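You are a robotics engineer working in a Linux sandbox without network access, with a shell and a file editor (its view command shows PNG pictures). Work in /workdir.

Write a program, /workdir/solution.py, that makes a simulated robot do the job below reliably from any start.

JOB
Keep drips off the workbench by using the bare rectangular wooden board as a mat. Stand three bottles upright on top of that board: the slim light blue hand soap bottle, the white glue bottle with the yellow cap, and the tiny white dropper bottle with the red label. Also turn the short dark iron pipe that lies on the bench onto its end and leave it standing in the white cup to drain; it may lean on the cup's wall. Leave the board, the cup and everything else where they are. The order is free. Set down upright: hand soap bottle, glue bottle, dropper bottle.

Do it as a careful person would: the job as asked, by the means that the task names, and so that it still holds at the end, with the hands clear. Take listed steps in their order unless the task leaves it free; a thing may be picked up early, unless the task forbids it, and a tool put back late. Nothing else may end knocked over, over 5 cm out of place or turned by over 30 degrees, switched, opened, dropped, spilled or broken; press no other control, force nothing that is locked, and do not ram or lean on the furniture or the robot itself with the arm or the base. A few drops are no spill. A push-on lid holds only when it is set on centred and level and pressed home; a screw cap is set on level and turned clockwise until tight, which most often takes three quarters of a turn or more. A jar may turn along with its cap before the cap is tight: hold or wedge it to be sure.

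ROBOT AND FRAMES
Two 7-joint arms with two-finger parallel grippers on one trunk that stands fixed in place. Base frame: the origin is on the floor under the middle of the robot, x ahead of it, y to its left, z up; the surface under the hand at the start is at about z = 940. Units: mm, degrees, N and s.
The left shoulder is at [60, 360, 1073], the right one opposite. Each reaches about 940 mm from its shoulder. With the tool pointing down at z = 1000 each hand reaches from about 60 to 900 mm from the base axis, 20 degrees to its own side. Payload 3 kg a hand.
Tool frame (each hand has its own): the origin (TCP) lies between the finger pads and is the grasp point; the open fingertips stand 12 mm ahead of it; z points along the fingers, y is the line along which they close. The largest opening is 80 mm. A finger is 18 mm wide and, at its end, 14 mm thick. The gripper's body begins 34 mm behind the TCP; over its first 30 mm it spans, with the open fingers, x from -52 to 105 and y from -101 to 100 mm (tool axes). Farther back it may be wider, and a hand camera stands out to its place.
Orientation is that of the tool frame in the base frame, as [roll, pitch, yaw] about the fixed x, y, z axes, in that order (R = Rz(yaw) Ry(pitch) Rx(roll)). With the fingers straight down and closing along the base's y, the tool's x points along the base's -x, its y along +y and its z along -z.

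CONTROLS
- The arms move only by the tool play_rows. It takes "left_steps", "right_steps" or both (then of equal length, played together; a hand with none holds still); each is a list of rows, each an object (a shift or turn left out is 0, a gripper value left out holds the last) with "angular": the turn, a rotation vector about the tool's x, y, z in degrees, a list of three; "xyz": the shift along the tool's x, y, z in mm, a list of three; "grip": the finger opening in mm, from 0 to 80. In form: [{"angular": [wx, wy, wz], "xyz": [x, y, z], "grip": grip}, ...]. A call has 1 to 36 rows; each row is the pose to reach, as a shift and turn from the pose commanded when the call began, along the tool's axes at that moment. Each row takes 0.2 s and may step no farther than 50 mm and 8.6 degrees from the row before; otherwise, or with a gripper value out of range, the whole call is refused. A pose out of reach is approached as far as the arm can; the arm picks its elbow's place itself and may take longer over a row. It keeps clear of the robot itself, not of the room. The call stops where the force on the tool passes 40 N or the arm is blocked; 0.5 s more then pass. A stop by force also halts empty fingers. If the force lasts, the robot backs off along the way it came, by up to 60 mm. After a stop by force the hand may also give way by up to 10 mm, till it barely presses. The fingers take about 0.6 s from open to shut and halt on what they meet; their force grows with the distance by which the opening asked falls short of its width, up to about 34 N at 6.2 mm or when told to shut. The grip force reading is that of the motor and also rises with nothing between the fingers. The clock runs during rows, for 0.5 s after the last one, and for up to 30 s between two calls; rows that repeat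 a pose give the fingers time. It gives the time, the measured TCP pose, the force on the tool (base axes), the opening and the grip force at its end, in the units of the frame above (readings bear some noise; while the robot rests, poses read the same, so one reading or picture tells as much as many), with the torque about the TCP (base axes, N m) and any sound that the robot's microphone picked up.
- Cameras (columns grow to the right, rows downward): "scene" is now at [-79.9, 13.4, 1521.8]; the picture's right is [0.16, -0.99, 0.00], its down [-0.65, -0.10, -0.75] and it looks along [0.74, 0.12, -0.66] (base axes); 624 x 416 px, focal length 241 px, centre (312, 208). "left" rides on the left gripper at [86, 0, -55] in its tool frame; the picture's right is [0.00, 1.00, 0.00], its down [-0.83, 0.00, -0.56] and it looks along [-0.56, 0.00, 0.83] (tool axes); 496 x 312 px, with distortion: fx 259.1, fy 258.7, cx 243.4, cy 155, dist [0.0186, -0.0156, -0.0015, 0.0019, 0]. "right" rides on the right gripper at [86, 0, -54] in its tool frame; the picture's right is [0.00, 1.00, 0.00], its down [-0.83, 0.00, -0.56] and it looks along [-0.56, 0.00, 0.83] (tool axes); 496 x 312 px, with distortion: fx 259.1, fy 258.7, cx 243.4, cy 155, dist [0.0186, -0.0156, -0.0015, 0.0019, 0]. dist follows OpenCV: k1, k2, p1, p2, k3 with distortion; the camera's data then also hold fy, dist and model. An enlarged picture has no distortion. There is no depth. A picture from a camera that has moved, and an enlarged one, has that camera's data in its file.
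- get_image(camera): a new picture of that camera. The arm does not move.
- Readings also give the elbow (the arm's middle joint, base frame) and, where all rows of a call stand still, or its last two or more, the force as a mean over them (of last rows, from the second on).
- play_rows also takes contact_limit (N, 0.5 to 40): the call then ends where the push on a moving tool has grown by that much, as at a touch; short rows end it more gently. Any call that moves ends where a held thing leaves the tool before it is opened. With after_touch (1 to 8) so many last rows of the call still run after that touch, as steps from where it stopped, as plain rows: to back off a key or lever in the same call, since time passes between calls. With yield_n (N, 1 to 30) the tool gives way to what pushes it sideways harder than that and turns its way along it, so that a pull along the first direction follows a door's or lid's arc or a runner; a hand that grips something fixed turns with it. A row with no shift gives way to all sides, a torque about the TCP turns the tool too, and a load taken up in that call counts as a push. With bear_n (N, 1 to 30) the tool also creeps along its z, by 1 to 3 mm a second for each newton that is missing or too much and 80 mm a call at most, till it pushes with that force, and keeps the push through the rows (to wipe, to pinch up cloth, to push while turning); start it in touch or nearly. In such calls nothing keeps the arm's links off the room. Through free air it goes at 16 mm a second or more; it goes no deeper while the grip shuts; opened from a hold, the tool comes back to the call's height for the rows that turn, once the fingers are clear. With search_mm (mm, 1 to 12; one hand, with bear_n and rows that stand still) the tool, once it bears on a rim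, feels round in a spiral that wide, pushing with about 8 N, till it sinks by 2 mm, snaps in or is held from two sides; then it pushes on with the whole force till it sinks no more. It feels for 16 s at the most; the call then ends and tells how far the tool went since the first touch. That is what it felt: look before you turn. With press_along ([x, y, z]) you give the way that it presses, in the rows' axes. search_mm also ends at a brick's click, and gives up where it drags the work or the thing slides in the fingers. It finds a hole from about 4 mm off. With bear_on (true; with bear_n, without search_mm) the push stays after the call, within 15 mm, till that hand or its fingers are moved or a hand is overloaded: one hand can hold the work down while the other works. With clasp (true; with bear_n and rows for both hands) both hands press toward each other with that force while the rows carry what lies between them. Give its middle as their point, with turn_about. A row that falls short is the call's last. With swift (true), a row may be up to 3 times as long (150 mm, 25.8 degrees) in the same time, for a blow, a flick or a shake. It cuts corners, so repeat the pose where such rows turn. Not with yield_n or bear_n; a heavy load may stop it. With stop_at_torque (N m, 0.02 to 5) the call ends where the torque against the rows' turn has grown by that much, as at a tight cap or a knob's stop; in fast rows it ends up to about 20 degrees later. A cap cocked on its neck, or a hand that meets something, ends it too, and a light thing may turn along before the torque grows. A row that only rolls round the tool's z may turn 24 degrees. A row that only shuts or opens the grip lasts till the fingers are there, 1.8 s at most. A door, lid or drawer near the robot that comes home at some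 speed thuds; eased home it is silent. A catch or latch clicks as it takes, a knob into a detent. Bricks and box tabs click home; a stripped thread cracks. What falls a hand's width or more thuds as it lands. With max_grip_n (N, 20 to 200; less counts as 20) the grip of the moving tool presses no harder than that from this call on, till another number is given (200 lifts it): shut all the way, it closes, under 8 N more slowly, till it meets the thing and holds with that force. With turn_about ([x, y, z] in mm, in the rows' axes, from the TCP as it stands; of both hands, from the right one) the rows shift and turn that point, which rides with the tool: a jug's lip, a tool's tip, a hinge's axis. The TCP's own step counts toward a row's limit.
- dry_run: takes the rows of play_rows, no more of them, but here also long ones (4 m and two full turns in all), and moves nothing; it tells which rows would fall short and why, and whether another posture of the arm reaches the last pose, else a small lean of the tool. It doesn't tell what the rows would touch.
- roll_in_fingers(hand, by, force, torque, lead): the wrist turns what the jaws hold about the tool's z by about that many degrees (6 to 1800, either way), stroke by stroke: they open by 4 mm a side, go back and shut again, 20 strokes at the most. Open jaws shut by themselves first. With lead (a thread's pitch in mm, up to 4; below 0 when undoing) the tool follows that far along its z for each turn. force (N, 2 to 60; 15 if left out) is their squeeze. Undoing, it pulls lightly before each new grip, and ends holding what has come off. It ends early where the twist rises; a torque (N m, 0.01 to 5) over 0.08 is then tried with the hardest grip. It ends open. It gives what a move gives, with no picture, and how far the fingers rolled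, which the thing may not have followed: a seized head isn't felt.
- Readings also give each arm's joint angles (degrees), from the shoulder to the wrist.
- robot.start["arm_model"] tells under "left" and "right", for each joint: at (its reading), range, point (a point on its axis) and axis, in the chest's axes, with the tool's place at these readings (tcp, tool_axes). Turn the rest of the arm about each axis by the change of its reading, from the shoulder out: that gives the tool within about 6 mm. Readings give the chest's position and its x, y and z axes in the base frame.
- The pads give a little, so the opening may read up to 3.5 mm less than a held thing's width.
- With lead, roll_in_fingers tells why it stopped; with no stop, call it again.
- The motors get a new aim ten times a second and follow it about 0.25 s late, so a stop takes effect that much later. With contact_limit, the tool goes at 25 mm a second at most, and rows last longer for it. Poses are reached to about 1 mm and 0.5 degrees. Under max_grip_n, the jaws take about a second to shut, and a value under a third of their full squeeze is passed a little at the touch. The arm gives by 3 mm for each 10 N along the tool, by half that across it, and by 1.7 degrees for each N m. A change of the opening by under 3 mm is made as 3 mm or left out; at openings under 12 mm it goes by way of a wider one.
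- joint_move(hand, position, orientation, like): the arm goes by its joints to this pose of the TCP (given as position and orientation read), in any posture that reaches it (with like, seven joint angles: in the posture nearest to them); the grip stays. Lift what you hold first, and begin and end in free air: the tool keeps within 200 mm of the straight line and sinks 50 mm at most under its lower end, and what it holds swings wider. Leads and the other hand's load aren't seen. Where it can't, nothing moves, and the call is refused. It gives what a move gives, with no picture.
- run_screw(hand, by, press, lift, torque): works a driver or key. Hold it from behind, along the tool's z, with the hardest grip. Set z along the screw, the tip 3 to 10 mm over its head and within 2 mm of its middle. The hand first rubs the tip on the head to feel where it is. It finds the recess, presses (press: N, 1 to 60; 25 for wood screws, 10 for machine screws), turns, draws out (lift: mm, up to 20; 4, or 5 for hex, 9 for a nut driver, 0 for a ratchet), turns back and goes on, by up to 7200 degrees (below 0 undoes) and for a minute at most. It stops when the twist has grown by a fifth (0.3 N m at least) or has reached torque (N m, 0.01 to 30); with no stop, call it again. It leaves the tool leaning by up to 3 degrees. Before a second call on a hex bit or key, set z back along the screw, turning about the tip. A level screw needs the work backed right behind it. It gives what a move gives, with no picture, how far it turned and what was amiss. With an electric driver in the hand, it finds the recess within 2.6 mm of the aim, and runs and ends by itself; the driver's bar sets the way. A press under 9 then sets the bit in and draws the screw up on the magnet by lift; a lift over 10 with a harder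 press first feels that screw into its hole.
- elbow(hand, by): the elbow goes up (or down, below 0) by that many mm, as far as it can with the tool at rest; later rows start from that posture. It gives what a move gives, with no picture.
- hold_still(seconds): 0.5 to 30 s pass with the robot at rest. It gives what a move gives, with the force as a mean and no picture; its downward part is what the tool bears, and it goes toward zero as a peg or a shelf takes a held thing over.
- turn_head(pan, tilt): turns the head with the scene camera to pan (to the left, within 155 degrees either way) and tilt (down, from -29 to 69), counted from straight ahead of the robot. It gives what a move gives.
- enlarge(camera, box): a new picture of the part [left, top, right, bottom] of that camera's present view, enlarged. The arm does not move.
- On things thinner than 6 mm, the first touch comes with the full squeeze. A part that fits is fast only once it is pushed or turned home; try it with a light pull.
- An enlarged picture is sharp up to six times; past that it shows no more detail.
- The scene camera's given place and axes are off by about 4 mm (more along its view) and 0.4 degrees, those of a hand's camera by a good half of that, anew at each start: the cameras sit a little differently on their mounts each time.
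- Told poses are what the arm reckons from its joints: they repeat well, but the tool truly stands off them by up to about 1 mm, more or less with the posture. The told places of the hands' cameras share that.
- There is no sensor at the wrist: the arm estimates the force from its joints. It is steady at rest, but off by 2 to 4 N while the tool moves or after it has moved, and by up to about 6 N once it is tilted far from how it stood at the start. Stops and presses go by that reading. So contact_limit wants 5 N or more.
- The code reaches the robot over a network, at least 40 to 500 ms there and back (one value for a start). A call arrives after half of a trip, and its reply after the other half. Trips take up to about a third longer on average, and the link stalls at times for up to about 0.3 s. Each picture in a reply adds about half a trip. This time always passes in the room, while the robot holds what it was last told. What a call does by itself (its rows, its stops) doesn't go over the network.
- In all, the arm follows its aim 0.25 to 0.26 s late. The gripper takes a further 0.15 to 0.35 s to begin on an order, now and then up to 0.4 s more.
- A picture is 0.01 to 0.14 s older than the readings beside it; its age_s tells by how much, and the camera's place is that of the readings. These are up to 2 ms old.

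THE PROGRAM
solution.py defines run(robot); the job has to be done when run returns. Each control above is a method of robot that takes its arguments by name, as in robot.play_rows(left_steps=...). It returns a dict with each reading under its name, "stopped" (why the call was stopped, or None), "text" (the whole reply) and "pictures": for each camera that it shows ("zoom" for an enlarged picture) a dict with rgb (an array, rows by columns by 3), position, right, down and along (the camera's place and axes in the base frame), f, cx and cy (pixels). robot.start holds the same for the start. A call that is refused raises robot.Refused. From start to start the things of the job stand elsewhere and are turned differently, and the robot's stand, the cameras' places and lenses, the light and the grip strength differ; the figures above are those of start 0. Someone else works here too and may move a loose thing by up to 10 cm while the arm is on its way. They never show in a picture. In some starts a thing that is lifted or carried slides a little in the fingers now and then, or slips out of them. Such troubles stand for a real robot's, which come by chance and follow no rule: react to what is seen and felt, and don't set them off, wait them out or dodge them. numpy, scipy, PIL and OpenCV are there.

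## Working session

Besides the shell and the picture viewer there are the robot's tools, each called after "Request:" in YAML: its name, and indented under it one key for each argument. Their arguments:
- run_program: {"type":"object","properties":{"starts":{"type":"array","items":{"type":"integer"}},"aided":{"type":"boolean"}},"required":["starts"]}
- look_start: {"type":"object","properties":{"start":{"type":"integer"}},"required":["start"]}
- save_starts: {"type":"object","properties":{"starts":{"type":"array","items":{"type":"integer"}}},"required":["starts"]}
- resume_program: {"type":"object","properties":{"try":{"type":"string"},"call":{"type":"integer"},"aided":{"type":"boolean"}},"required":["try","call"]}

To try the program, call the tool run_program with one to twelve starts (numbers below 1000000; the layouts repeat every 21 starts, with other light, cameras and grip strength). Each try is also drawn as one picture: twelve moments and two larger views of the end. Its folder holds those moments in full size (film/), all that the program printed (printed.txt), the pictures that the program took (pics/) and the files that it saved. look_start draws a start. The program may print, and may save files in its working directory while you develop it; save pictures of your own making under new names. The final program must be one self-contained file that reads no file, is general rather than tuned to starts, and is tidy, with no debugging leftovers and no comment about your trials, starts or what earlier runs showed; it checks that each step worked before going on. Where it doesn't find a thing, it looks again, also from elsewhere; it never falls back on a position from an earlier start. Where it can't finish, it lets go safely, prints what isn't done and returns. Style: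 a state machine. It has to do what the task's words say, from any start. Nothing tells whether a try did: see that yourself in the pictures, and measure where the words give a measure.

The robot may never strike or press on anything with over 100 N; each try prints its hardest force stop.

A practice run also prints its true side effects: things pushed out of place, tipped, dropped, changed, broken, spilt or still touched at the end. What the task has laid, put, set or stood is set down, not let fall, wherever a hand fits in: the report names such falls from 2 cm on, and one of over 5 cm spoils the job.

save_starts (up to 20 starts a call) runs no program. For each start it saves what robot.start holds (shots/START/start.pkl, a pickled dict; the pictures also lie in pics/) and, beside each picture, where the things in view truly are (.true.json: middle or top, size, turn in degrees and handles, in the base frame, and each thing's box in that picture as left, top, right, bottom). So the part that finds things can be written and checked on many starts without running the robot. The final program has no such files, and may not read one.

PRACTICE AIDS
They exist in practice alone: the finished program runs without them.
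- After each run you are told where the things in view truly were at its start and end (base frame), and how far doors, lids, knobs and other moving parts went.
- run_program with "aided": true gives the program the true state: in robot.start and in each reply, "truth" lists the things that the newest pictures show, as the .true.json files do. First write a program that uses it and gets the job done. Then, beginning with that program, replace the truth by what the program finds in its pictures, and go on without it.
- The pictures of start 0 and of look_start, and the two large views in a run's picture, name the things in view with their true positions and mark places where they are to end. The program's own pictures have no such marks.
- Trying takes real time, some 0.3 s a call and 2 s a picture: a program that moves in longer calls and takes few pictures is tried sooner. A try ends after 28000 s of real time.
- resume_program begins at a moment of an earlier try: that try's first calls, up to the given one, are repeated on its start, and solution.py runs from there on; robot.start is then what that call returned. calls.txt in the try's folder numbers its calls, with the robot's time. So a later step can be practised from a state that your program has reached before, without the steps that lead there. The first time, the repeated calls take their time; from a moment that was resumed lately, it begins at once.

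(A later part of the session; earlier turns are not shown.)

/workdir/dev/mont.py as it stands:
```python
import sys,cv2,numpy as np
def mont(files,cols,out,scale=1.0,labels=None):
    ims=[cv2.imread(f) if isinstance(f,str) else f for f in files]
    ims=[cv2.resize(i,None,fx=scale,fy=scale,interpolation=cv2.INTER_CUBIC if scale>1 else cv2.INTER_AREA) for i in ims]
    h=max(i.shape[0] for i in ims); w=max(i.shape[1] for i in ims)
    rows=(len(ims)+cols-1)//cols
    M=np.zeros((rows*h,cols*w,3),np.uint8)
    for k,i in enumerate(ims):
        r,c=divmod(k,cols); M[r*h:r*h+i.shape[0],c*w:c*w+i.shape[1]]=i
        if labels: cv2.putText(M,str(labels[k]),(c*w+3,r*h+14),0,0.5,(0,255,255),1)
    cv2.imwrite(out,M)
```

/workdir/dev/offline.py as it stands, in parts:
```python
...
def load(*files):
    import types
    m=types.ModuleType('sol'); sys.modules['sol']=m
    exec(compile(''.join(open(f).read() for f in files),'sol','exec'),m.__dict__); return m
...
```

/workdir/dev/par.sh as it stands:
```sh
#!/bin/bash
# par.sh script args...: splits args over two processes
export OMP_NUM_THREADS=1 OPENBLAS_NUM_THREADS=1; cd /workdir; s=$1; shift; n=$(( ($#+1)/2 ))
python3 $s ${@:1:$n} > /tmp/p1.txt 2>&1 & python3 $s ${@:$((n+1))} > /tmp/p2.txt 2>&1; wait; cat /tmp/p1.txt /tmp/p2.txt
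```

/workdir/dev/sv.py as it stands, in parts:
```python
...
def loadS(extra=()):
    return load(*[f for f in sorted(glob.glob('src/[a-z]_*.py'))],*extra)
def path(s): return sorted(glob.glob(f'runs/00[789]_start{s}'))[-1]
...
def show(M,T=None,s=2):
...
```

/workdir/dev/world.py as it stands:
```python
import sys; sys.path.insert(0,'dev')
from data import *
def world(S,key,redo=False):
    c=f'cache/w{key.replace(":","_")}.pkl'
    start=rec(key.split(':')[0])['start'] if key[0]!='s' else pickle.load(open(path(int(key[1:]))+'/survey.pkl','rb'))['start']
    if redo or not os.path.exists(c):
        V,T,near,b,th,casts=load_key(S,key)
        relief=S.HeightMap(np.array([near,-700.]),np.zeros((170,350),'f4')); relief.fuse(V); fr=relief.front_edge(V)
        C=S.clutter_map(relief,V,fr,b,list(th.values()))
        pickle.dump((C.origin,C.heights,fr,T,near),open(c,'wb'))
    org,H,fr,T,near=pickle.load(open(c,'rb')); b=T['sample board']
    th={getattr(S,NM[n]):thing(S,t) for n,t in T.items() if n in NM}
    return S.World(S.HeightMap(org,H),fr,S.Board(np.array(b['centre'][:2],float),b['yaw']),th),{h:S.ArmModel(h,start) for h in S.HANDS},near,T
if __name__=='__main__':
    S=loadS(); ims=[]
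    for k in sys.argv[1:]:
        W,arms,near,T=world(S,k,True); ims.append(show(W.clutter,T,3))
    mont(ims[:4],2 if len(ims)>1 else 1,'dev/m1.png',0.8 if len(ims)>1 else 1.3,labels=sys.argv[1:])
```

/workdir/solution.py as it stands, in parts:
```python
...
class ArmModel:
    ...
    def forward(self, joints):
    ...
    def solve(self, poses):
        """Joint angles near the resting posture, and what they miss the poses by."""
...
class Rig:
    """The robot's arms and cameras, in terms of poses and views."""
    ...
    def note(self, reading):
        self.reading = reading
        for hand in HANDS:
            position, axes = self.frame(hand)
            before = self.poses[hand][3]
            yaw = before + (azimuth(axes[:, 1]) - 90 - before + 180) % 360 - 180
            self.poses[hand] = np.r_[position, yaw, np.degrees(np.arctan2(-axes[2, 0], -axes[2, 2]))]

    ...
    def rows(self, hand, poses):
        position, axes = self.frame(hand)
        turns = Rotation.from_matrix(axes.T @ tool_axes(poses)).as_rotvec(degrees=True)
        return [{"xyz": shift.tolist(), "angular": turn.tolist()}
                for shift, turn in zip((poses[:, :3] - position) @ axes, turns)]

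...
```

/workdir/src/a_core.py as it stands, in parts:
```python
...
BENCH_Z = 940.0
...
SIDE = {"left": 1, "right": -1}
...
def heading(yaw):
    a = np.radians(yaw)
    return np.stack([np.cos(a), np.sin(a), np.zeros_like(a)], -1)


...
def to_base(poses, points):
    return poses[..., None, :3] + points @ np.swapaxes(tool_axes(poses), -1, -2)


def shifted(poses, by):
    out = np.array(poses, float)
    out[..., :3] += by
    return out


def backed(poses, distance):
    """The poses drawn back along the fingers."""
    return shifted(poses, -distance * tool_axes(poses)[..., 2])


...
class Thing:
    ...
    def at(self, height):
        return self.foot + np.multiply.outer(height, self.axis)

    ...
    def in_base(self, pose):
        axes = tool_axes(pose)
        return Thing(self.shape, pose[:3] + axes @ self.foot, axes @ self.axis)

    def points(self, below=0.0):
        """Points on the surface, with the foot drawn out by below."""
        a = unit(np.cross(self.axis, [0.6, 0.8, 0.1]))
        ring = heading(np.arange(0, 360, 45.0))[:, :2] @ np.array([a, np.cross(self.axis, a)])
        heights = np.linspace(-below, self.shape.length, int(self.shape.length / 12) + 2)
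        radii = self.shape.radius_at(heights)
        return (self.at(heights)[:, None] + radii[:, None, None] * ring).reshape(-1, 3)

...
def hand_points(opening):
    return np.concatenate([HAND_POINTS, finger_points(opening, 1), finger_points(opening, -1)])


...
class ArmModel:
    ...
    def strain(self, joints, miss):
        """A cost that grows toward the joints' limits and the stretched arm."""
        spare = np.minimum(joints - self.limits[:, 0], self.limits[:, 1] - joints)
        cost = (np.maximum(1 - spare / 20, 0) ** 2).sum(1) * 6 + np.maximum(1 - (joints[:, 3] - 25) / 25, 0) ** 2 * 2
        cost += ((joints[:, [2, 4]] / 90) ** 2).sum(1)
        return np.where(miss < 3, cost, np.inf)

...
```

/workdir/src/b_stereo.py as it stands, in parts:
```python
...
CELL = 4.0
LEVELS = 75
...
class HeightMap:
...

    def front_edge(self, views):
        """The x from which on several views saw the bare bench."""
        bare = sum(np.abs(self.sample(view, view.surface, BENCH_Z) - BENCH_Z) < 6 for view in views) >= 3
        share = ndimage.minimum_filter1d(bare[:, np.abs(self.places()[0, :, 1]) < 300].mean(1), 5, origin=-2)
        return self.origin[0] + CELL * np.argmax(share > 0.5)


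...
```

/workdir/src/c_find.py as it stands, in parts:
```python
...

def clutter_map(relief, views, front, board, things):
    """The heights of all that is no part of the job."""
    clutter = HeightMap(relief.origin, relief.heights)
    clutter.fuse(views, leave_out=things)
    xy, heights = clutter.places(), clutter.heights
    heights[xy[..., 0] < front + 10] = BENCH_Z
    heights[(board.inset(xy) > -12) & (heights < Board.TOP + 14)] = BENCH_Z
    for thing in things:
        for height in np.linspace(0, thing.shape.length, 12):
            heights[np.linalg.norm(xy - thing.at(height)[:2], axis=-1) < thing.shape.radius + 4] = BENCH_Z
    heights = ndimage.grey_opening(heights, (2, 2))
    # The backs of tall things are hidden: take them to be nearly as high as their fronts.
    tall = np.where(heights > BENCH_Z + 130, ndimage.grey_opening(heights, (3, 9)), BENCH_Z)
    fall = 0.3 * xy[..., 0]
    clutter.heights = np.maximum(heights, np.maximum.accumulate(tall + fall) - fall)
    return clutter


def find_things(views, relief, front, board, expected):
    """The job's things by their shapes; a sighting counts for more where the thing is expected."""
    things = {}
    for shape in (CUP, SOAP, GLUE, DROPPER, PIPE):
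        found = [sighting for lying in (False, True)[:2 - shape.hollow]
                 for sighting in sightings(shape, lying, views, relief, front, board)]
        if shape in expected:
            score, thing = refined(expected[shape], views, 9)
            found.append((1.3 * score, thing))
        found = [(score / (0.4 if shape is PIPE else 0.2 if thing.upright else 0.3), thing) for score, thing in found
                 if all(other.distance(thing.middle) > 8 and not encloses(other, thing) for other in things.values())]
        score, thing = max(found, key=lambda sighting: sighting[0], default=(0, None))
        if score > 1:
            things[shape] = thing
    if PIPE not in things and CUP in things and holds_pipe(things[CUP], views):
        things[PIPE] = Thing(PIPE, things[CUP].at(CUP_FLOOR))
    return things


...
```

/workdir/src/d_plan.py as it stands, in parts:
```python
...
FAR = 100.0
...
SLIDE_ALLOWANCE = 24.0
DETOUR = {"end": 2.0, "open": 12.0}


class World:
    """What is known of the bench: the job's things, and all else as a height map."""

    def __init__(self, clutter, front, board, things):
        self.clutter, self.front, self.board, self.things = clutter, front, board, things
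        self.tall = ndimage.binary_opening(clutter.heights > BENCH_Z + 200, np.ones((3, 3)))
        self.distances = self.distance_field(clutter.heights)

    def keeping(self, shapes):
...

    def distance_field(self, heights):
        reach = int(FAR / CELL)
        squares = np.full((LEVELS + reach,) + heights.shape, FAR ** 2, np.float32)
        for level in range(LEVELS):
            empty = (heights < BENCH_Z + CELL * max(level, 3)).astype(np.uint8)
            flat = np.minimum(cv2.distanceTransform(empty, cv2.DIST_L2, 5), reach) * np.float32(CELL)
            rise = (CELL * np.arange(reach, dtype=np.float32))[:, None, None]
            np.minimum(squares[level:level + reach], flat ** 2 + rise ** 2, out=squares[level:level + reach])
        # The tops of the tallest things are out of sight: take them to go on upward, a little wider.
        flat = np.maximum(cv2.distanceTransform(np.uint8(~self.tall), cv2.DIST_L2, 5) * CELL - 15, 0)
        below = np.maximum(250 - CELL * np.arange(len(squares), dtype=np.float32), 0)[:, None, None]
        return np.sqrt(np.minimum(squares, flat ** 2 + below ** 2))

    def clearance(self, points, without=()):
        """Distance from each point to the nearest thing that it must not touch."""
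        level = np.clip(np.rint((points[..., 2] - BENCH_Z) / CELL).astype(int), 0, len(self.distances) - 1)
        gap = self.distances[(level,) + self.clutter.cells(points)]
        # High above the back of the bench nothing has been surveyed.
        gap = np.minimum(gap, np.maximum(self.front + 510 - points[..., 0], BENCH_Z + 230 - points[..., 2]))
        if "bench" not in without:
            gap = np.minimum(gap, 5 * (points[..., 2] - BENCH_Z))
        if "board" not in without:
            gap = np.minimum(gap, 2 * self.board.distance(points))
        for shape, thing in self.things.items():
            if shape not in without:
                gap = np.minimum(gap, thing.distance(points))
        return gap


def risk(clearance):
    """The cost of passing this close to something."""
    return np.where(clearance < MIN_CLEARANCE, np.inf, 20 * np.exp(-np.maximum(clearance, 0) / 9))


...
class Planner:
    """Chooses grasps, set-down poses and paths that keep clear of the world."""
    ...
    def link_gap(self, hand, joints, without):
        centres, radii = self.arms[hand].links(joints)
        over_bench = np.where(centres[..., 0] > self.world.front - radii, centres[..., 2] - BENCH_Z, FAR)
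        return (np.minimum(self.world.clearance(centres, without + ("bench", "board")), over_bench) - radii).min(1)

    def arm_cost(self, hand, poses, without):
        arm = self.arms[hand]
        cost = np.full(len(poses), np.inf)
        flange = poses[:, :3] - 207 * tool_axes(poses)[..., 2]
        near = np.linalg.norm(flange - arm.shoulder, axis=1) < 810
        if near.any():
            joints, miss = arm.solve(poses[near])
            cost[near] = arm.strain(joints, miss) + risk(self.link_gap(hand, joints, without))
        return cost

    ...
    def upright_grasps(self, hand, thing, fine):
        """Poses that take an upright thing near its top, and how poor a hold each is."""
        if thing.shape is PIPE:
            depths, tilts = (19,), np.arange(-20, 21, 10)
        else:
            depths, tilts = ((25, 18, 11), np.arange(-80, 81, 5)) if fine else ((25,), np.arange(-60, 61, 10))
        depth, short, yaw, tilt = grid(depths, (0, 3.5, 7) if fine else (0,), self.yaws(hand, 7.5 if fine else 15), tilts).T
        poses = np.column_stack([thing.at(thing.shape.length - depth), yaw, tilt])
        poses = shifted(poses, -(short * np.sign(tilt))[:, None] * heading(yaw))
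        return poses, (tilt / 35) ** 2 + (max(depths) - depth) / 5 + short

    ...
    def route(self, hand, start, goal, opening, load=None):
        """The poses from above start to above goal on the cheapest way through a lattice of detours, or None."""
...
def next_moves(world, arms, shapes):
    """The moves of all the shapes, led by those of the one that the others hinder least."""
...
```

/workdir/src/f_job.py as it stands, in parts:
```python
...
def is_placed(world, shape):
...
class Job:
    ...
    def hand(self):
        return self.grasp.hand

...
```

```bash
cd /workdir; cat src/[a-e]_*.py > solution.py; cat >> solution.py <<'E'
import pickle,re
def run(robot):
    np.set_printoptions(precision=0,suppress=True,linewidth=200)
    print([k for k in robot.start if 'left' not in k and 'right' not in k])
    old=pickle.load(open('/workdir/runs/011_start33/rec.pkl','rb'))['start']
    robot.start['arm_model']=old['arm_model']
    rig=Rig(robot); h='right'; arm=rig.arms[h]
    print(rig.poses[h],rig.reading['right_joint angles'],rig.reading['left_joint angles'])
    q=arm.solve(rig.poses[h][None])[0][0]; print('nominal',q)
    r=robot.joint_move(hand=h,position=rig.reading[h+'_position'],orientation=rig.reading[h+'_orientation'],like=q.tolist()); rig.note(r)
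    print(r['t'],r['stopped'],rig.poses[h],r['right_joint angles']); print(r['text'][:300])
    for y,yaw in ((-360,0),(-89,22),(-89,-20)):
      for tilt,z in ((0,1000),(0,1310),(30,1100),(55,1100),(55,1200),(55,1310)):
        xs=np.arange(700,1110,12.)
        P=np.array([[x,y,z,yaw,tilt] for x in xs])
        t=robot.dry_run(right_steps=rig.rows(h,P))['text']
        m=re.search(r'fall short: rows? (\d+)',t)
        if not m: print(y,tilt,z,'all'); continue
        i=int(m[1])-1; J,miss=arm.solve(P[max(i-1,0):i+1]); pts=arm.forward(J)[2]
        print(y,yaw,tilt,z,'first bad x',xs[i],'q',J[0],'q4',J[:,3],'miss',miss,'wrist',np.linalg.norm(pts[:,4]-arm.shoulder,axis=1),re.search(r'\(row \d+: ([^;]*;[^;]*)',t)[1][:70])
E
tail -3 runs/011_start33/calls.txt; sed -n '296,300p' runs/011_start33/calls.txt | cut -c1-200
```

```text
300 496.2 s play_rows
301 497.2 s play_rows
302 498.2 s play_rows
296 490.2 s play_rows
297 491.3 s play_rows
298 492.8 s play_rows
299 495.2 s play_rows
300 496.2 s play_rows
```

Request:
resume_program:
  try: "011_start33"
  call: 298
  aided: true

```text
start 33: the program ran to its end; ended at 503 s after 19 calls; force stops 0; side effects: none; picture: runs/012_start33/film.png
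truly, at the start (base frame, mm): hand cleaner bottle middle [375.0, 298.0, 1035.0], turned -124.0 degrees; sample board middle [363.0, 29.0, 959.0], turned -100.0 degrees; wood glue bottle middle [419.0, -392.0, 1025.0], turned 88.0 degrees; water test dropper bottle middle [449.0, 313.0, 985.0], turned -120.0 degrees; iron pipe nipple middle [437.0, 223.0, 953.0], turned -151.0 degrees; mixing cup middle [271.0, -209.0, 988.0], turned -109.0 degrees; green tape roll middle [620.0, 90.0, 1199.0], turned -90.0 degrees; spa filter box middle [620.0, 180.0, 1057.0], turned -90.0 degrees; water heater cord middle [796.0, 127.0, 1312.0]; primer spray can middle [565.0, -238.0, 1035.0], turned -90.0 degrees; torch igniter button middle [561.0, 542.0, 1270.0], slid to -0.0 (shut 0.0, open 4.0); torch gas knob middle [554.0, 542.0, 1225.0], turned to 0.0 degrees (shut 0.0, open 120.0); linseed oil bottle middle [620.0, -306.0, 1050.0], turned -90.0 degrees; laser level middle [590.0, 453.0, 1025.0], turned -90.0 degrees; fuse pack middle [501.0, -193.0, 982.0], turned -90.0 degrees; level mount middle [673.0, 407.0, 990.0], turned -90.0 degrees
truly, at the end (base frame, mm): hand cleaner bottle middle [375.0, 298.0, 1035.0], turned -124.0 degrees; sample board middle [363.0, 29.0, 959.0], turned -100.0 degrees; wood glue bottle middle [386.0, -33.0, 1063.0], turned 134.0 degrees; water test dropper bottle middle [403.0, 83.0, 1023.0], turned -60.0 degrees; iron pipe nipple middle [283.0, 280.0, 990.0], turned -125.0 degrees; mixing cup middle [271.0, -209.0, 988.0], turned -109.0 degrees; torch gas knob middle [554.0, 542.0, 1225.0], turned to 0.0 degrees (shut 0.0, open 120.0); leak finder can middle [480.0, 530.0, 1025.0], turned -100.0 degrees; cutting oil can middle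 [460.0, 571.0, 1030.0], turned -80.0 degrees; fire starter box middle [514.0, -514.0, 1045.0], turned -90.0 degrees; propane torch middle [580.0, 550.0, 1186.0], turned -90.0 degrees; shop rag middle [364.0, 484.0, 960.0], its own corners [[298.0, 562.0, 943.0], [285.0, 456.0, 947.0], [365.0, 377.0, 947.0], [431.0, 532.0, 943.0]], 39% lying open; laser level middle [590.0, 453.0, 1025.0], turned -90.0 degrees; emery cloth pack middle [500.0, 638.0, 1025.0], turned -90.0 degrees; primer spray can middle [565.0, -238.0, 1035.0], turned -90.0 degrees; iron tee middle [503.0, -313.0, 951.0], turned -70.0 degrees
truly, parts that move: torch igniter button slides from 0 (shut) to 4 (open) mm: -0 at the start, -0 to -0 on the way, -0 at the end; torch gas knob turns from 0 (shut) to 120 (open) degrees: 0 at the start, 0 to 0 on the way, 0 at the end
.0 degrees
-360 0 55 1100 first bad x 1000.0 q [-2. 60.  4. 43. -5. 21.  2.] q4 [43. 31.] miss [0. 5.] wrist [712. 719.] the arm is stretched; short by 6.0 mm and 0.0 degrees
-360 0 55 1200 first bad x 988.0 q [-2. 57.  5. 35. -5. 33.  2.] q4 [35. 34.] miss [ 0. 11.] wrist [717. 718.] the arm is stretched; short by 11.0 mm and 0.0 degrees
-360 0 55 1310 first bad x 952.0 q [-2. 49.  5. 32. -5. 44.  1.] q4 [32. 23.] miss [ 0. 13.] wrist [719. 719.] the arm is stretched; short by 11.0 mm and 0.0 degrees
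-89 22 0 1000 first bad x 820.0 q [19. 65.  4. 27. -4. 89. -1.] q4 [27. 18.] miss [ 1. 11.] wrist [719. 717.] the arm is stretched; short by 14.0 mm and 0.0 degrees
-89 22 0 1310 first bad x 700.0 q [ 22.  40.   3.  25.  -2. 113.   1.] q4 [25.] miss [31.] wrist [719.] the arm is stretched; short by 43.0 mm and 2.0 degrees
-89 22 30 1100 first bad x 904.0 q [15. 55.  5. 40. -3. 55. -4.] q4 [40. 32.] miss [0. 6.] wrist [714. 719.] the arm is stretched; short by 8.0 mm and 0.0 degrees
-89 22 55 1100 first bad x 964.0 q [14. 64.  7. 37.  1. 25. -9.] q4 [37. 18.] miss [0. 9.] wrist [716. 717.] the arm is stretched; short by 11.0 mm and 0.0 degrees
-89 22 55 1200 first bad x 940.0 q [14. 52.  6. 44.  1. 30. -7.] q4 [44. 27.] miss [0. 3.] wrist [711. 719.] the arm is stretched; short by 5.0 mm and 0.0 degrees
-89 22 55 1310 first bad x 904.0 q [15. 44.  6. 41. -0. 40. -5.] q4 [41. 31.] miss [0. 6.] wrist [714. 719.] the arm is stretched; short by 7.0 mm and 0.0 degrees
-89 -20 0 1000 first bad x 820.0 q [19. 65.  4. 27. -4. 89. 41.] q4 [27. 18.] miss [ 1. 11.] wrist [719. 717.] the arm is stretched; short by 14.0 mm and 0.0 degrees
-89 -20 0 1310 first bad x 700.0 q [ 22.  40.   3.  25.  -2. 113.  43.] q4 [25.] miss [31.] wrist [719.] the arm is stretched; short by 43.0 mm and 2.0 degrees
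-89 -20 30 1100 first bad x 880.0 q [ 21.  54.   3.  40. -24.  65.  49.] q4 [40. 23.] miss [0. 5.] wrist [715. 719.] the arm is stretched; short by 8.0 mm and 0.0 degrees
-89 -20 55 1100 first bad x 940.0 q [ 23.  65.  -3.  29. -43.  49.  61.] q4 [29. 37.] miss [ 0. 11.] wrist [719. 717.] the arm is stretched; short by 12.0 mm and 0.0 degrees
-89 -20 55 1200 first bad x 916.0 q [ 23.  56.  -1.  32. -43.  55.  57.] q4 [32. 18.] miss [ 0. 10.] wrist [719. 717.] the arm is stretched; short by 11.0 mm and 0.0 degrees
-89 -20 55 1310 first bad x 868.0 q [ 24.  44.   3.  37. -43.  62.  53.] q4 [37. 22.] miss [0. 6.] wrist [717. 719.] the arm is stretched; short by 8.0 mm and 0.0 degrees
```

```bash
cd /workdir; head -12 runs/012_start33/printed.txt | cut -c1-400; grep -n -A14 "PLAN glue" runs/011_start25/log.txt | cut -c1-150 | head -40
```

```text
['stopped', 'text', 't', 'chest position', 'chest axes', 'head pan, tilt', 'truth', 'pictures', 'arm_model']
[ 350. -430. 1310.    0.    5.] [-123.9, 62.6, 150.5, 121.4, -31.1, 110.3, 27.5] [29.5, -51.9, -21.7, 123.2, -18.6, 101.0, 10.5]
nominal [-19. -46.   3. 124.   3.  96. -17.]
499.1 None [ 349. -429. 1310.    0.    5.] [-20.7, -45.7, 3.4, 124.3, 4.0, 96.6, -17.8]
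t: 499.1
left_position: [350.2, 429.6, 1310.1]
left_orientation: [180.0, 5.0, 180.0]
left_force: [0.1, -1.9, -3.3]
left_torque: [0.24, -0.11, 0.05]
left_grip_width: 79.8
left_grip_force: 0.0
left_joint angles: [29.5, -51.9, -21.7, 123.2, -18.6, 101.0, 10.5]
156:   PLAN glue board r [ 939.  -89. 1092.   22.   55.] 14 -> [ 743.  -61. 1130.   30.   55.] 2 37s
157-approach 361
158-  362 592.8 r 2 [ 469.9 -429.8 1310.6    0.1    4.8] w 38.2 F [-1.1, 1.8, -1.1] gap [25.]  
159-  363 593.9 r 2 [ 469.8 -429.7 1310.6    0.1    5.3] w 38.2 F [-0.7, 1.7, -1.2] gap [25.]  
160-  364 599.4 r 24 [ 811.6 -168.5 1291.1   18.3   46.1] w 38.2 F [-0.7, 2.6, -1.0] gap [25.]  
161-  366 601.7 r 6 [ 885.4 -110.6 1292.9   22.5   55.1] w 38.2 F [0.6, 3.4, -2.9] gap [25.]  
162-  368 603.9 r 6 [ 885.6 -110.6 1132.2   22.5   55.2] w 38.2 F [1.1, 4.0, -1.8] gap [25.]  
163-align 369
164-  371 605.7 r 2 [ 886.4 -111.1 1132.    22.4   54.9] w 38.2 F [0.5, 3.5, -2.4] gap [25.]  
165-take 371
166-  372 609.4 r 15 [ 938.6  -88.9 1091.5   22.8   55. ] w 38.2 F [-0.2, 3.2, -2.8] gap [25.]  
167-  373 610.9 r 2 [ 938.5  -88.8 1091.6   22.8   55. ] w 22.1 F [-0.5, 3.7, -2.6] gap [25.]  
168-carry 373
169-  374 612.6 r 5 [ 938.8  -89.6 1126.2   22.8   55. ] w 22.1 F [0.9, 3.1, -4.3] gap [25.]  
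170-     in hand: off [-1.4  0.1  0.6] tilt 1 
--
184:   PLAN glue board r [ 939.  -88. 1099.   15.   60.] 20 -> [ 743.  -61. 1137.   15.   60.] 2 33s
185-approach 420
186-  421 692.9 r 2 [ 469.9 -431.6 1310.2   -0.1    5.1] w 38.0 F [0.5, 0.4, -2.6] gap [25.]  
187-  422 694.0 r 2 [ 469.9 -431.6 1310.2   -0.1    5.1] w 38.0 F [0.4, 0.5, -2.5] gap [25.]  
188-  423 699.3 r 23 [ 791.1 -173.  1292.9   11.9   47.9] w 38.0 F [0.1, 2.9, -2.7] gap [25.]  
189-  425 701.7 r 7 [ 881.  -103.  1295.1   14.9   60.1] w 38.0 F [0.1, 4.6, -3.4] gap [25.]  
190-  427 704.0 r 6 [ 881.2 -103.1 1132.8   15.1   60.3] w 38.0 F [0.9, 4.2, -1.8] gap [25.]  
191-align 428
192-  430 705.8 r 2 [ 880.1 -104.2 1134.1   15.1   60.2] w 38.0 F [1.1, 4.1, -3.0] gap [25.]  
193-take 430
194-  431 709.7 r 16 [ 938.6  -88.7 1099.2   15.1   59.7] w 38.0 F [1.1, 4.9, -2.8] gap [25.]  
195-  432 711.2 r 2 [ 938.5  -88.5 1099.4   15.    59.7] w 19.3 F [1.0, 5.6, -2.7] gap [25.]  
196-carry 432
197-  433 712.9 r 5 [ 938.9  -88.3 1133.5   15.1   59.6] w 19.3 F [1.0, 4.1, -4.9] gap [25.]  
198-     in hand: off [-1.6 -1.2  1.8] tilt 1 
```

```bash
cd /workdir; cat > dev/t7.py <<'E'
import sys; sys.path.insert(0,'dev')
from world import *
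S=loadS(); np.set_printoptions(precision=0,suppress=True,linewidth=250)
W,arms,near,T=world(S,'011_start25:5')
th=W.things[S.SOAP]; P=S.Planner(W,arms); wo=(S.SOAP,)
yaws=np.arange(-60,16,7.5); tilts=np.arange(25,91,5)
print('yaws',yaws)
for depth,short in ((25,7),(18,3.5),(18,7),(11,7),(18,10)):
  print('depth',depth,'short',short)
  for tilt in tilts:
    poses=np.column_stack([np.tile(th.at(190-depth),(len(yaws),1)),yaws,np.full(len(yaws),tilt)]); poses=S.shifted(poses,-short*S.heading(yaws))
    st=[poses,S.shifted(poses,34*S.UP),S.shifted(poses,90*S.UP),S.backed(poses,70)]
    g=np.array([W.clearance(S.to_base(s,S.hand_points(38)),wo).min(1) for s in st])
    out=''
    a=[];lg=[]
    for s in st:
        J,m=arms['left'].solve(s); a.append(np.where(m<3,J[:,3],0)); lg.append(P.link_gap('left',J,wo))
    a=np.array(a); lg=np.array(lg)
    if g.min(0).max()<1 or a[0].max()==0: continue
    print(tilt,' '.join(f'{g[0,i]:2.0f}/{g[:,i].min():2.0f},{a[0,i]:2.0f}/{a[2,i]:2.0f},{lg[:,i].min():3.0f}|' if g[0,i]>0 and a[0,i]>0 else ' '*15+'|' for i in range(len(yaws))))
E
export OMP_NUM_THREADS=1 OPENBLAS_NUM_THREADS=1; time python3 dev/t7.py
```

```text
yaws [-60. -52. -45. -38. -30. -22. -15.  -8.   0.   8.  15.]
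depth 25 short 7
depth 18 short 3.5
depth 18 short 7
depth 11 short 7
depth 18 short 10
real	0m3.975s
user	0m3.708s
sys	0m0.220s
```

```bash
cd /workdir; cat > dev/t7.py <<'E'
import sys; sys.path.insert(0,'dev')
from world import *
S=loadS(); np.set_printoptions(precision=0,suppress=True,linewidth=250)
W,arms,near,T=world(S,'011_start25:5')
th=W.things[S.SOAP]; P=S.Planner(W,arms); wo=(S.SOAP,)
print(np.argwhere(W.tall)[:,1].min()*4-700, [ (y*4-700,W.clutter.origin[0]+4*np.argmax(W.tall[:,y])) for y in range(250,320,3) if W.tall[:,y].any()])
for yaw,tilt in ((-37.5,50),(-30,55),(-45,45)):
  for depth,short in ((18,7),):
    pose=S.shifted(np.r_[th.at(190-depth),yaw,tilt],-short*S.heading(yaw))
    for s in [pose,S.shifted(pose,34*S.UP),S.shifted(pose,90*S.UP),S.backed(pose,70)]:
        L=S.hand_points(38); pts=S.to_base(s,L); c=W.clearance(pts,wo); i=c.argmin(); J,m=arms['left'].solve(s[None])
        print(yaw,tilt,c[i],L[i],pts[i],J,m,P.link_gap('left',J,wo))
E
export OMP_NUM_THREADS=1 OPENBLAS_NUM_THREADS=1; time python3 dev/t7.py
```

```text
-556 [(300, np.float64(902.0)), (312, np.float64(902.0)), (324, np.float64(902.0)), (516, np.float64(938.0)), (528, np.float64(938.0)), (540, np.float64(910.0)), (552, np.float64(910.0)), (564, np.float64(910.0)), (576, np.float64(906.0))]
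-37.5 50 0.0 [ -20.  102. -110.] [ 934.  499. 1198.] [[-11.  47.  11.  58.  37.  43. -64.]] [0.] [25.]
-37.5 50 0.0 [ -20.  102. -110.] [ 934.  499. 1232.] [[-11.  46.  10.  54.  36.  46. -61.]] [0.] [25.]
-37.5 50 0.0 [ -20.  102. -110.] [ 934.  499. 1288.] [[-10.  49.   8.  43.  32.  54. -55.]] [0.] [25.]
-37.5 50 0.0 [-20. 102. -47.] [ 930.  502. 1202.] [[-14.  35.   9.  70.  42.  45. -69.]] [0.] [25.]
-30 55 8.0 [ 20.  48. -34.] [ 918.  434. 1115.] [[-12.  43.  14.  67.  42.  30. -65.]] [0.] [25.]
-30 55 6.575199127197266 [-20. 102. -85.] [ 929.  491. 1211.] [[-11.  42.  12.  65.  40.  33. -61.]] [0.] [25.]
-30 55 0.0 [ -9. -32.  12.] [ 925.  338. 1202.] [[-10.  41.  10.  58.  36.  39. -55.]] [0.] [25.]
-30 55 11.537468910217285 [-20. 102. -34.] [ 915.  499. 1188.] [[-14.  31.  11.  80.  50.  32. -71.]] [0.] [25.]
-45 45 0.0 [  -7.  102. -110.] [ 950.  499. 1194.] [[-10.  54.   9.  43.  32.  58. -63.]] [0.] [25.]
-45 45 0.0 [  -7.  102. -110.] [ 950.  499. 1228.] [[-10.  61.   9.  27.  29.  66. -58.]] [0.] [25.]
-45 45 0.0 [  -7.  102. -110.] [ 950.  499. 1284.] [[-12.  63.  22.  17.  14.  71. -52.]] [16.] [25.]
-45 45 0.0 [-20.  88. -85.] [ 924.  505. 1236.] [[-14.  43.   7.  55.  36.  59. -67.]] [0.] [25.]
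real	0m0.550s
user	0m0.437s
sys	0m0.112s
```

```bash
cd /workdir; cat > dev/t7.py <<'E'
import sys; sys.path.insert(0,'dev')
from world import *
from scipy import ndimage
S=loadS(); ims=[]
for k in sys.argv[1:]:
    W,arms,near,T=world(S,k); H=W.clutter.heights
    flat=ndimage.morphological_gradient(H,(9,9))<14
    capped=ndimage.grey_dilation(np.where(flat,H,0),(15,15))+12
    tall=ndimage.binary_opening(H>np.maximum(capped,1140),np.ones((2,2)))
    im=show(W.clutter,T,2); m=cv2.resize(tall.astype('u1'),None,fx=2,fy=2,interpolation=0)[::-1,::-1]>0; im[m]=(255,0,255)
    ims.append(im[:200])
mont(ims,2,'dev/m1.png',1.15,labels=sys.argv[1:])
E
export OMP_NUM_THREADS=1 OPENBLAS_NUM_THREADS=1; time python3 dev/t7.py 011_start33:3 011_start25:4 011_start25:5 011_start34:2 s4 s17 s19 s1
```

```text
real	0m12.407s
user	0m11.995s
sys	0m0.544s
```

View /workdir/dev/m1.png

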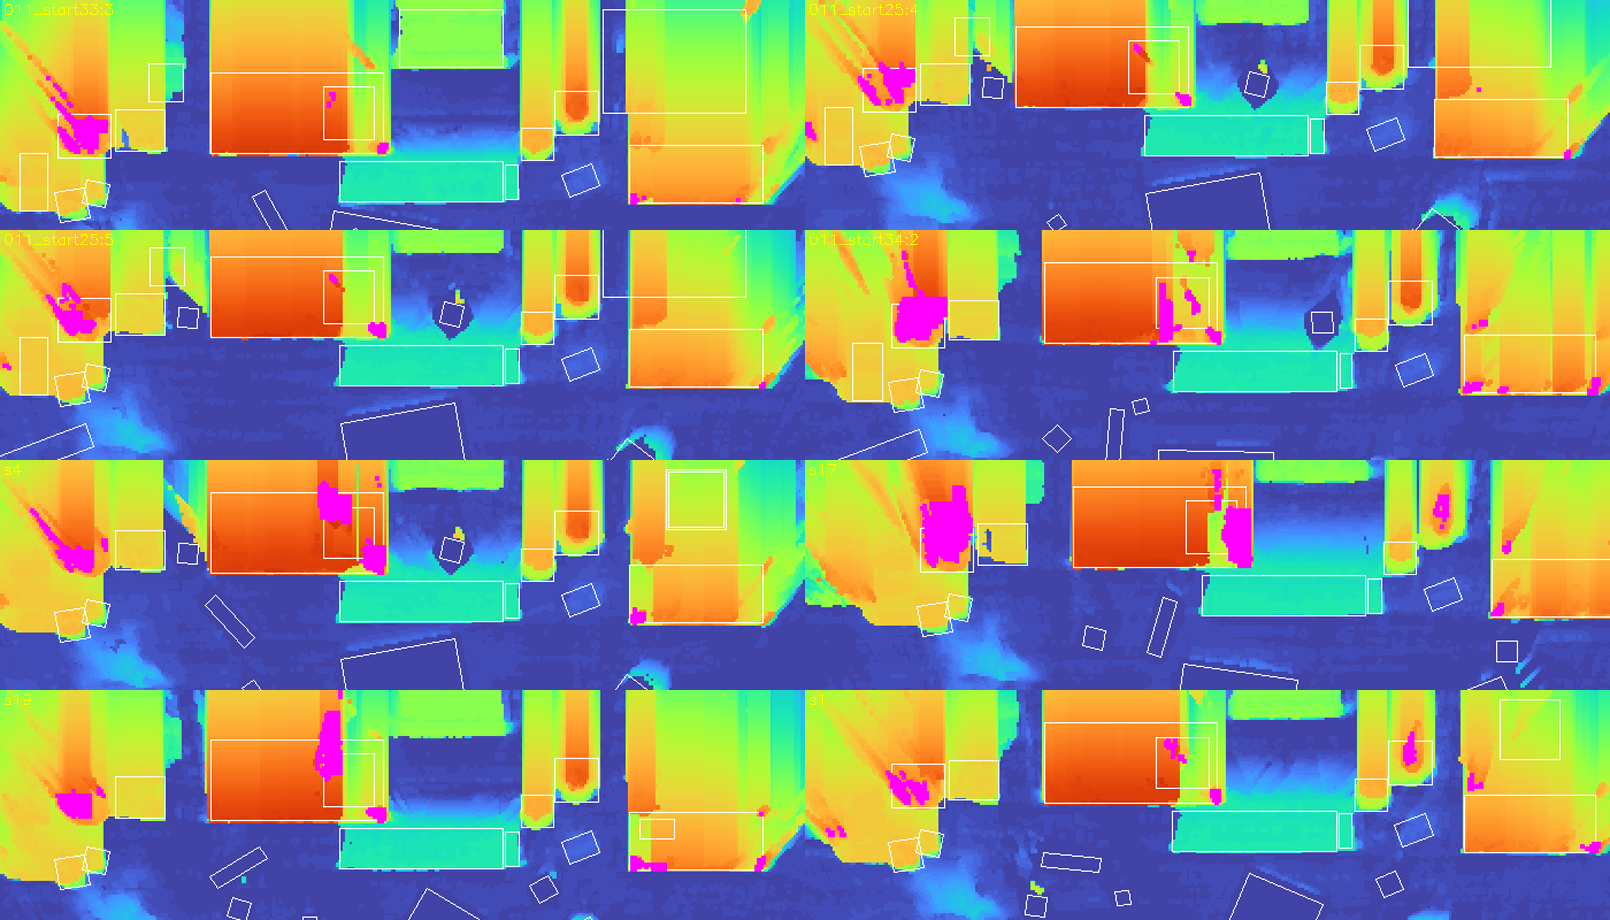

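```bash
cd /workdir; python3 - <<'E'
import re
def sub(f,a,b):
    s=open(f).read(); assert s.count(a)==1,(f,a,s.count(a)); open(f,'w').write(s.replace(a,b))
sub('src/d_plan.py','''        self.tall = ndimage.binary_opening(clutter.heights > BENCH_Z + 200, np.ones((3, 3)))
''','''        self.tall = clutter.spires()
''')
sub('src/b_stereo.py','''    def front_edge(self, views):''','''    def spires(self):
        """The high cells that belong to no flat top."""
        flat = ndimage.morphological_gradient(self.heights, (9, 9)) < 14
        tops = ndimage.grey_dilation(np.where(flat, self.heights, 0), (15, 15)) + 12
        return ndimage.binary_opening(self.heights > np.maximum(tops, BENCH_Z + 200), np.ones((2, 2)))

    def front_edge(self, views):''')
sub('src/c_find.py','''    # The backs of tall things are hidden: take them to be nearly as high as their fronts.
''','''    # Tall things are seen in part: bridge the gaps in them, and take their backs to be nearly as high as their fronts.
    heights = np.maximum(heights, ndimage.grey_closing(np.where(heights > BENCH_Z + 200, heights, BENCH_Z), (3, 19)))
''')
sub('src/a_core.py','''        cost = (np.maximum(1 - spare / 20, 0) ** 2).sum(1) * 6 + np.maximum(1 - (joints[:, 3] - 25) / 25, 0) ** 2 * 2
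        cost += ((joints[:, [2, 4]] / 90) ** 2).sum(1)
        return np.where(miss < 3, cost, np.inf)''','''        cost = 6 * (np.maximum(1 - spare / 20, 0) ** 2).sum(1) + 6 * np.maximum((55 - joints[:, 3]) / 25, 0) ** 2
        cost += ((joints[:, [2, 4]] / 90) ** 2).sum(1)
        return np.where((miss < 1.5) & (joints[:, 3] > 33), cost, np.inf)''')
sub('src/d_plan.py','''            cost[near] = arm.strain(joints, miss) + risk(self.link_gap(hand, joints, without))
        return cost''','''            cost[near] = arm.strain(joints, miss) + risk(self.link_gap(hand, joints, without))
        return cost + np.maximum(-arm.side * poses[:, 1] - 100, 0) / 25''')
sub('src/d_plan.py','"open": 12.0','"open": 16.0')
sub('src/d_plan.py','depths, tilts = (19,), np.arange(-20, 21, 10)','depths, tilts = (25,), np.arange(-20, 21, 10)')
E
cat > dev/plantest.py <<'E'
import sys; sys.path.insert(0,'dev')
from world import *
S=loadS()
if __name__=='__main__':
  for s in sys.argv[1:]:
    W,arms,xe,T=world(S,s,'REDO' in os.environ)
    t=time.time(); out=f'{s[-9:]}:'
    ax,ay=T["drain auger box"]["centre"][:2]
    out+=f' torch{W.clearance(np.array([[ax+79,ay+578,1300],[ax+45,ay+578,1225.]])).round()}'
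    todo=[x for x in S.WORK if not S.is_placed(W,x)]; n=0
    while todo and n<8:
        n+=1
        M=next(S.next_moves(W,arms,todo),None)
        if M is None: out+=' STUCK '+str([x.name for x in todo]); break
        m=M[0]; g,d=m.grasp,m.down; sh=g.held.shape
        out+=f' {sh.name[:4]}>{m.goal} {g.hand[0]} {g.cost:.0f}+{d.cost:.0f} y{g.pose[3]:.0f} t{g.pose[4]:.0f}>{d.pose[4]:.0f}'
        if m.goal in('end','open'): out+=f' @{d.pose[0]:.0f},{d.pose[1]:.0f} d{np.linalg.norm((d.pose-g.pose)[:2]):.0f}'
        P=S.Planner(W,arms); park=np.array([max(xe+60,350),430*S.SIDE[g.hand],1310,0,5.])
        r1=P.route(g.hand,park,S.backed(g.pose,70),g.opening); r2=P.route(g.hand,S.shifted(g.pose,[0,0,S.LIFT]),S.shifted(d.pose,[0,0,d.rise]),25,g.held)
        W.things[sh]=g.held.in_base(d.pose)
        r3=P.route(g.hand,S.backed(d.pose,70),park,d.opening)
        if not(r1 and r2 and r3): out+=f' NOROUTE{bool(r1),bool(r2),bool(r3)}'
        else:
            out+=f' h{max(g.held.in_base(p).points()[:,2].min() for p in r2)-940:.0f}'
            q4=arms[g.hand].solve(np.array(r1+r2+r3))[0][:,3].min()
            if q4<45: out+=f' q{q4:.0f}'
        out+='|'
        if m.goal in('board','cup'): todo.remove(sh)
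    print(out,f'{time.time()-t:.0f}s',flush=True)
E
REDO=1 timeout 570 dev/par.sh dev/plantest.py 011_start25:5 s4 011_start33:3 s12
```

```text
start25:5: torch[39. 66.] glue>board r 14+3 y180 t-60>-60 h134 q37| hand>board l 17+3 y-30 t50>50 h78| 11s
s4: torch[0. 0.] iron>end l 11+11 y42 t25>-65 @632,-196 d495 h91 q44| iron>cup r 2+14 y-0 t0>0 h154| drop>board l 2+1 y0 t0>-0 h94| glue>board r 16+3 y188 t-65>-65 h154 q43| hand>board l 24+3 y-30 t45>45 h78| 46s
start33:3: torch[0. 0.] hand>board l 2+4 y0 t0>-0 h94| iron>end l 13+19 y29 t15>-75 @322,244 d102 h74| iron>end l 3+10 y-60 t-20>-20 @322,240 d0 h40| iron>end l 3+10 y-60 t-20>-20 @322,240 d0 h40| iron>end l 3+10 y-60 t-20>-20 @322,240 d0 h40| iron>end l 3+10 y-60 t-20>-20 @322,240 d0 h40| iron>end l 3+10 y-60 t-20>-20 @322,240 d0 h40| iron>end l 3+10 y-60 t-20>-20 @322,240 d0 h40| 84s
s12: torch[0. 0.] drop>board l 5+2 y-30 t-10>-10 h94| glue>board r 6+2 y-60 t10>10 h94| hand>board l 2+5 y0 t0>-0 h78| iron>open l 7+13 y29 t-10>-10 @400,240 d41 h40| iron>end r 19+13 y180 t-35>55 @358,-444 d685 h169| iron>end r 4+5 y-0 t-10>-10 @400,-320 d126 h40| iron>end r 3+5 y-15 t-10>-10 @400,-320 d0 h40| iron>end r 3+5 y-15 t-10>-10 @400,-320 d0 h40| 146s
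```

```bash
cd /workdir; python3 - <<'E'
def sub(f,a,b):
    s=open(f).read(); assert s.count(a)==1,(f,a,s.count(a)); open(f,'w').write(s.replace(a,b))
sub('src/d_plan.py','''        self.tall = clutter.spires()
''','')
s=open('src/b_stereo.py').read(); i=s.index('    def spires'); j=s.index('    def front_edge'); open('src/b_stereo.py','w').write(s[:i]+s[j:])
s=open('src/c_find.py').read(); i=s.index('    heights = ndimage.grey_opening(heights, (2, 2))'); j=s.index('def find_things')
s=s[:i]+'''    clutter.heights = with_hidden_parts(ndimage.grey_opening(heights, (2, 2)))
    return clutter


'''+s[j:]
s=s.replace('def clutter_map(','''def with_hidden_parts(heights):
    """Tall things are seen only in part: bridges their gaps and adds their backs and tops."""
    high = heights > BENCH_Z + 200
    flat = ndimage.binary_opening(high & (ndimage.morphological_gradient(heights, (5, 5)) < 12), np.ones((12, 12)))
    spires = ndimage.binary_opening(high & ~ndimage.maximum_filter(flat, 15), np.ones((3, 3)))
    heights = np.maximum(heights, ndimage.grey_closing(np.where(high, heights, BENCH_Z), (3, 19)))
    fronts = np.where(heights > BENCH_Z + 130, ndimage.grey_opening(heights, (3, 9)), BENCH_Z)
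    fall = 0.3 * CELL * np.arange(len(heights))[:, None]
    heights = np.maximum(heights, np.maximum.accumulate(fronts + fall) - fall)
    return np.where(ndimage.maximum_filter(spires, 7), BENCH_Z + 600, heights)


def clutter_map(''')
open('src/c_find.py','w').write(s)
s=open('src/d_plan.py').read(); i=s.index('    def distance_field'); j=s.index('    def clearance')
s=s[:i]+s[j:]
s=s.replace('self.distance_field(','distance_field(').replace('class World:','''def distance_field(heights):
    """For each level and cell, the distance to the nearest column."""
    reach = int(FAR / CELL)
    squares = np.full((LEVELS + 2 * reach,) + heights.shape, FAR ** 2, np.float32)
    rises = (CELL * np.arange(reach, dtype=np.float32))[:, None, None]
    for level in range(LEVELS + reach):
        empty = (heights < BENCH_Z + CELL * max(level, 3)).astype(np.uint8)
        flat = np.minimum(cv2.distanceTransform(empty, cv2.DIST_L2, 5), reach) * np.float32(CELL)
        np.minimum(squares[level:level + reach], flat ** 2 + rises ** 2, out=squares[level:level + reach])
    return np.sqrt(squares[:-reach])


class World:''')
open('src/d_plan.py','w').write(s)
E
cat > dev/t7.py <<'E'
import sys; sys.path.insert(0,'dev')
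from world import *
S=loadS()
for k in sys.argv[1:]:
    W,arms,near,T=world(S,k,True); ax,ay=T["drain auger box"]["centre"][:2]
    print(k,W.clearance(np.array([[ax+79,ay+578,1300],[ax+45,ay+578,1225.],[ax+79,ay+360,1270],[ax+119,ay+126,1220],[ax+60,ay+80,1170]])).round(),flush=True)
    cv2.imwrite(f'/tmp/map_{k}.png',show(W.clutter,T,2)[:230])
E
timeout 570 dev/par.sh dev/t7.py 011_start33:3 011_start25:4 011_start25:5 011_start34:2 $(for i in $(seq 0 20); do echo s$i; done); python3 - <<'E'
import sys; sys.path.insert(0,'dev')
from mont import mont
K='011_start33:3 011_start25:4 011_start25:5 011_start34:2 s4 s17 s19 s1'.split()
mont([f'/tmp/map_{k}.png' for k in K],2,'dev/m1.png',1.0,labels=K)
E
```

```text
011_start33:3 [ 0.  0.  0. 34.  0.]
011_start25:4 [ 0.  0.  0. 26.  0.]
011_start25:5 [ 0.  0.  0. 28.  0.]
011_start34:2 [0. 0. 0. 0. 0.]
s0 [0. 4. 0. 0. 0.]
s1 [0. 0. 0. 0. 0.]
s2 [0. 4. 0. 0. 0.]
s3 [0. 0. 0. 0. 0.]
s4 [0. 0. 0. 0. 0.]
s5 [0. 4. 0. 0. 0.]
s6 [0. 0. 0. 0. 0.]
s7 [0. 4. 0. 0. 0.]
s8 [0. 0. 0. 0. 0.]
s9 [0. 4. 0. 8. 0.]
s10 [0. 0. 0. 0. 0.]
s11 [0. 0. 0. 0. 0.]
s12 [0. 0. 0. 8. 0.]
s13 [0. 0. 0. 0. 0.]
s14 [0. 0. 0. 0. 0.]
s15 [0. 0. 0. 0. 0.]
s16 [0. 0. 0. 0. 0.]
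s17 [0. 4. 0. 4. 0.]
s18 [0. 4. 0. 0. 0.]
s19 [0. 0. 0. 9. 0.]
s20 [ 0.  0.  0. 26.  0.]
```

View /workdir/dev/m1.png

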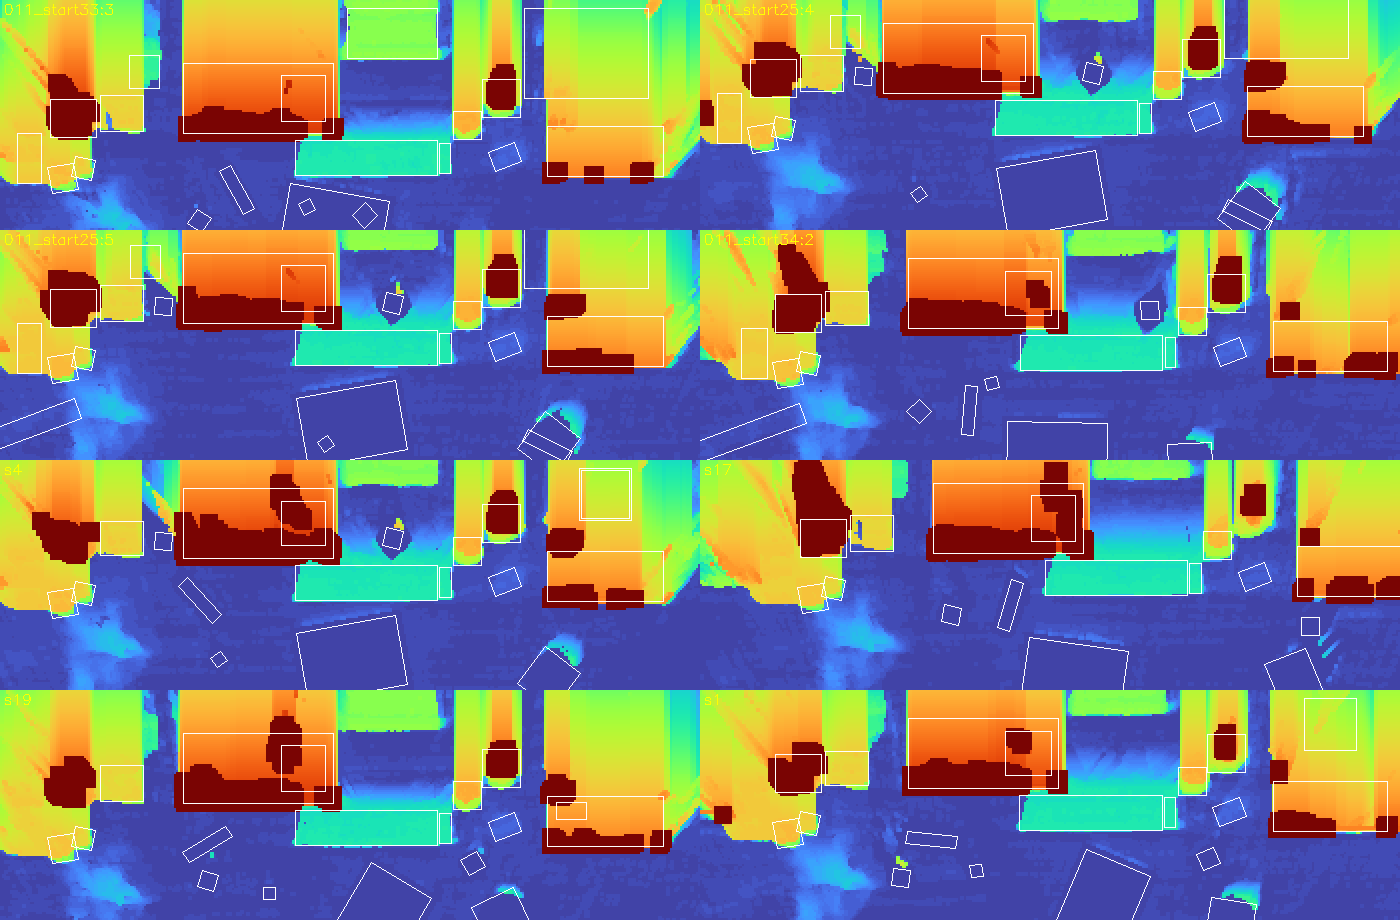

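```bash
cd /workdir; python3 - <<'E'
s=open('src/c_find.py').read(); i=s.index('    high = heights > BENCH_Z + 200'); j=s.index('    fronts = ')
s=s[:i]+'''    high = ndimage.grey_closing(np.where(heights > BENCH_Z + 200, heights, BENCH_Z), (3, 19))
    level = (high > BENCH_Z) & (ndimage.morphological_gradient(high, (1, 5)) < 14)
    flat_tops = ndimage.maximum_filter(np.where(ndimage.binary_opening(level, np.ones((2, 30))), high, BENCH_Z), 21)
    spires = ndimage.binary_opening(heights > np.maximum(flat_tops + 14, BENCH_Z + 200), np.ones((3, 3)))
    heights = np.maximum(heights, high)
'''+s[j:]
open('src/c_find.py','w').write(s)
E
timeout 570 dev/par.sh dev/t7.py 011_start33:3 011_start25:4 011_start25:5 011_start34:2 $(for i in $(seq 0 20); do echo s$i; done) | tr '\n' ' '; python3 - <<'E'
import sys; sys.path.insert(0,'dev')
from mont import mont
K='011_start33:3 011_start25:4 011_start25:5 011_start34:2 s4 s17 s19 s1'.split()
mont([f'/tmp/map_{k}.png' for k in K],2,'dev/m1.png',0.8,labels=K)
E
```

```text
011_start33:3 [ 0.  0. 95. 38.  0.] 011_start25:4 [ 0.  0. 95. 54.  0.] 011_start25:5 [ 0.  0. 94. 54.  0.] 011_start34:2 [ 0.  0. 94.  0.  4.] s0 [ 0.  4. 92.  4.  0.] s1 [ 0.  0. 95.  0.  4.] s2 [ 0.  4. 93.  0.  4.] s3 [ 0.  0. 94.  4.  0.] s4 [ 0.  0. 95.  4.  0.] s5 [ 0.  4. 91.  0.  0.] s6 [ 0.  0. 96.  4.  0.] s7 [ 0.  4. 94. 12.  0.] s8 [ 0.  0. 95.  0.  0.] s9 [ 0.  4. 93.  8.  0.] s10 [ 0.  0. 97.  4.  0.] s11 [ 0.  0. 93. 20.  6.] s12 [ 0.  0. 95.  8.  0.] s13 [ 0.  0. 96.  0.  0.] s14 [ 0.  0. 97.  0.  4.] s15 [ 0.  0. 97.  0.  4.] s16 [ 0.  0. 93.  4.  0.] s17 [ 0.  4. 92. 12.  0.] s18 [ 0.  4. 97. 24.  0.] s19 [ 0.  0. 96.  9.  0.] s20 [ 0.  0. 95. 36.  0.] 
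```

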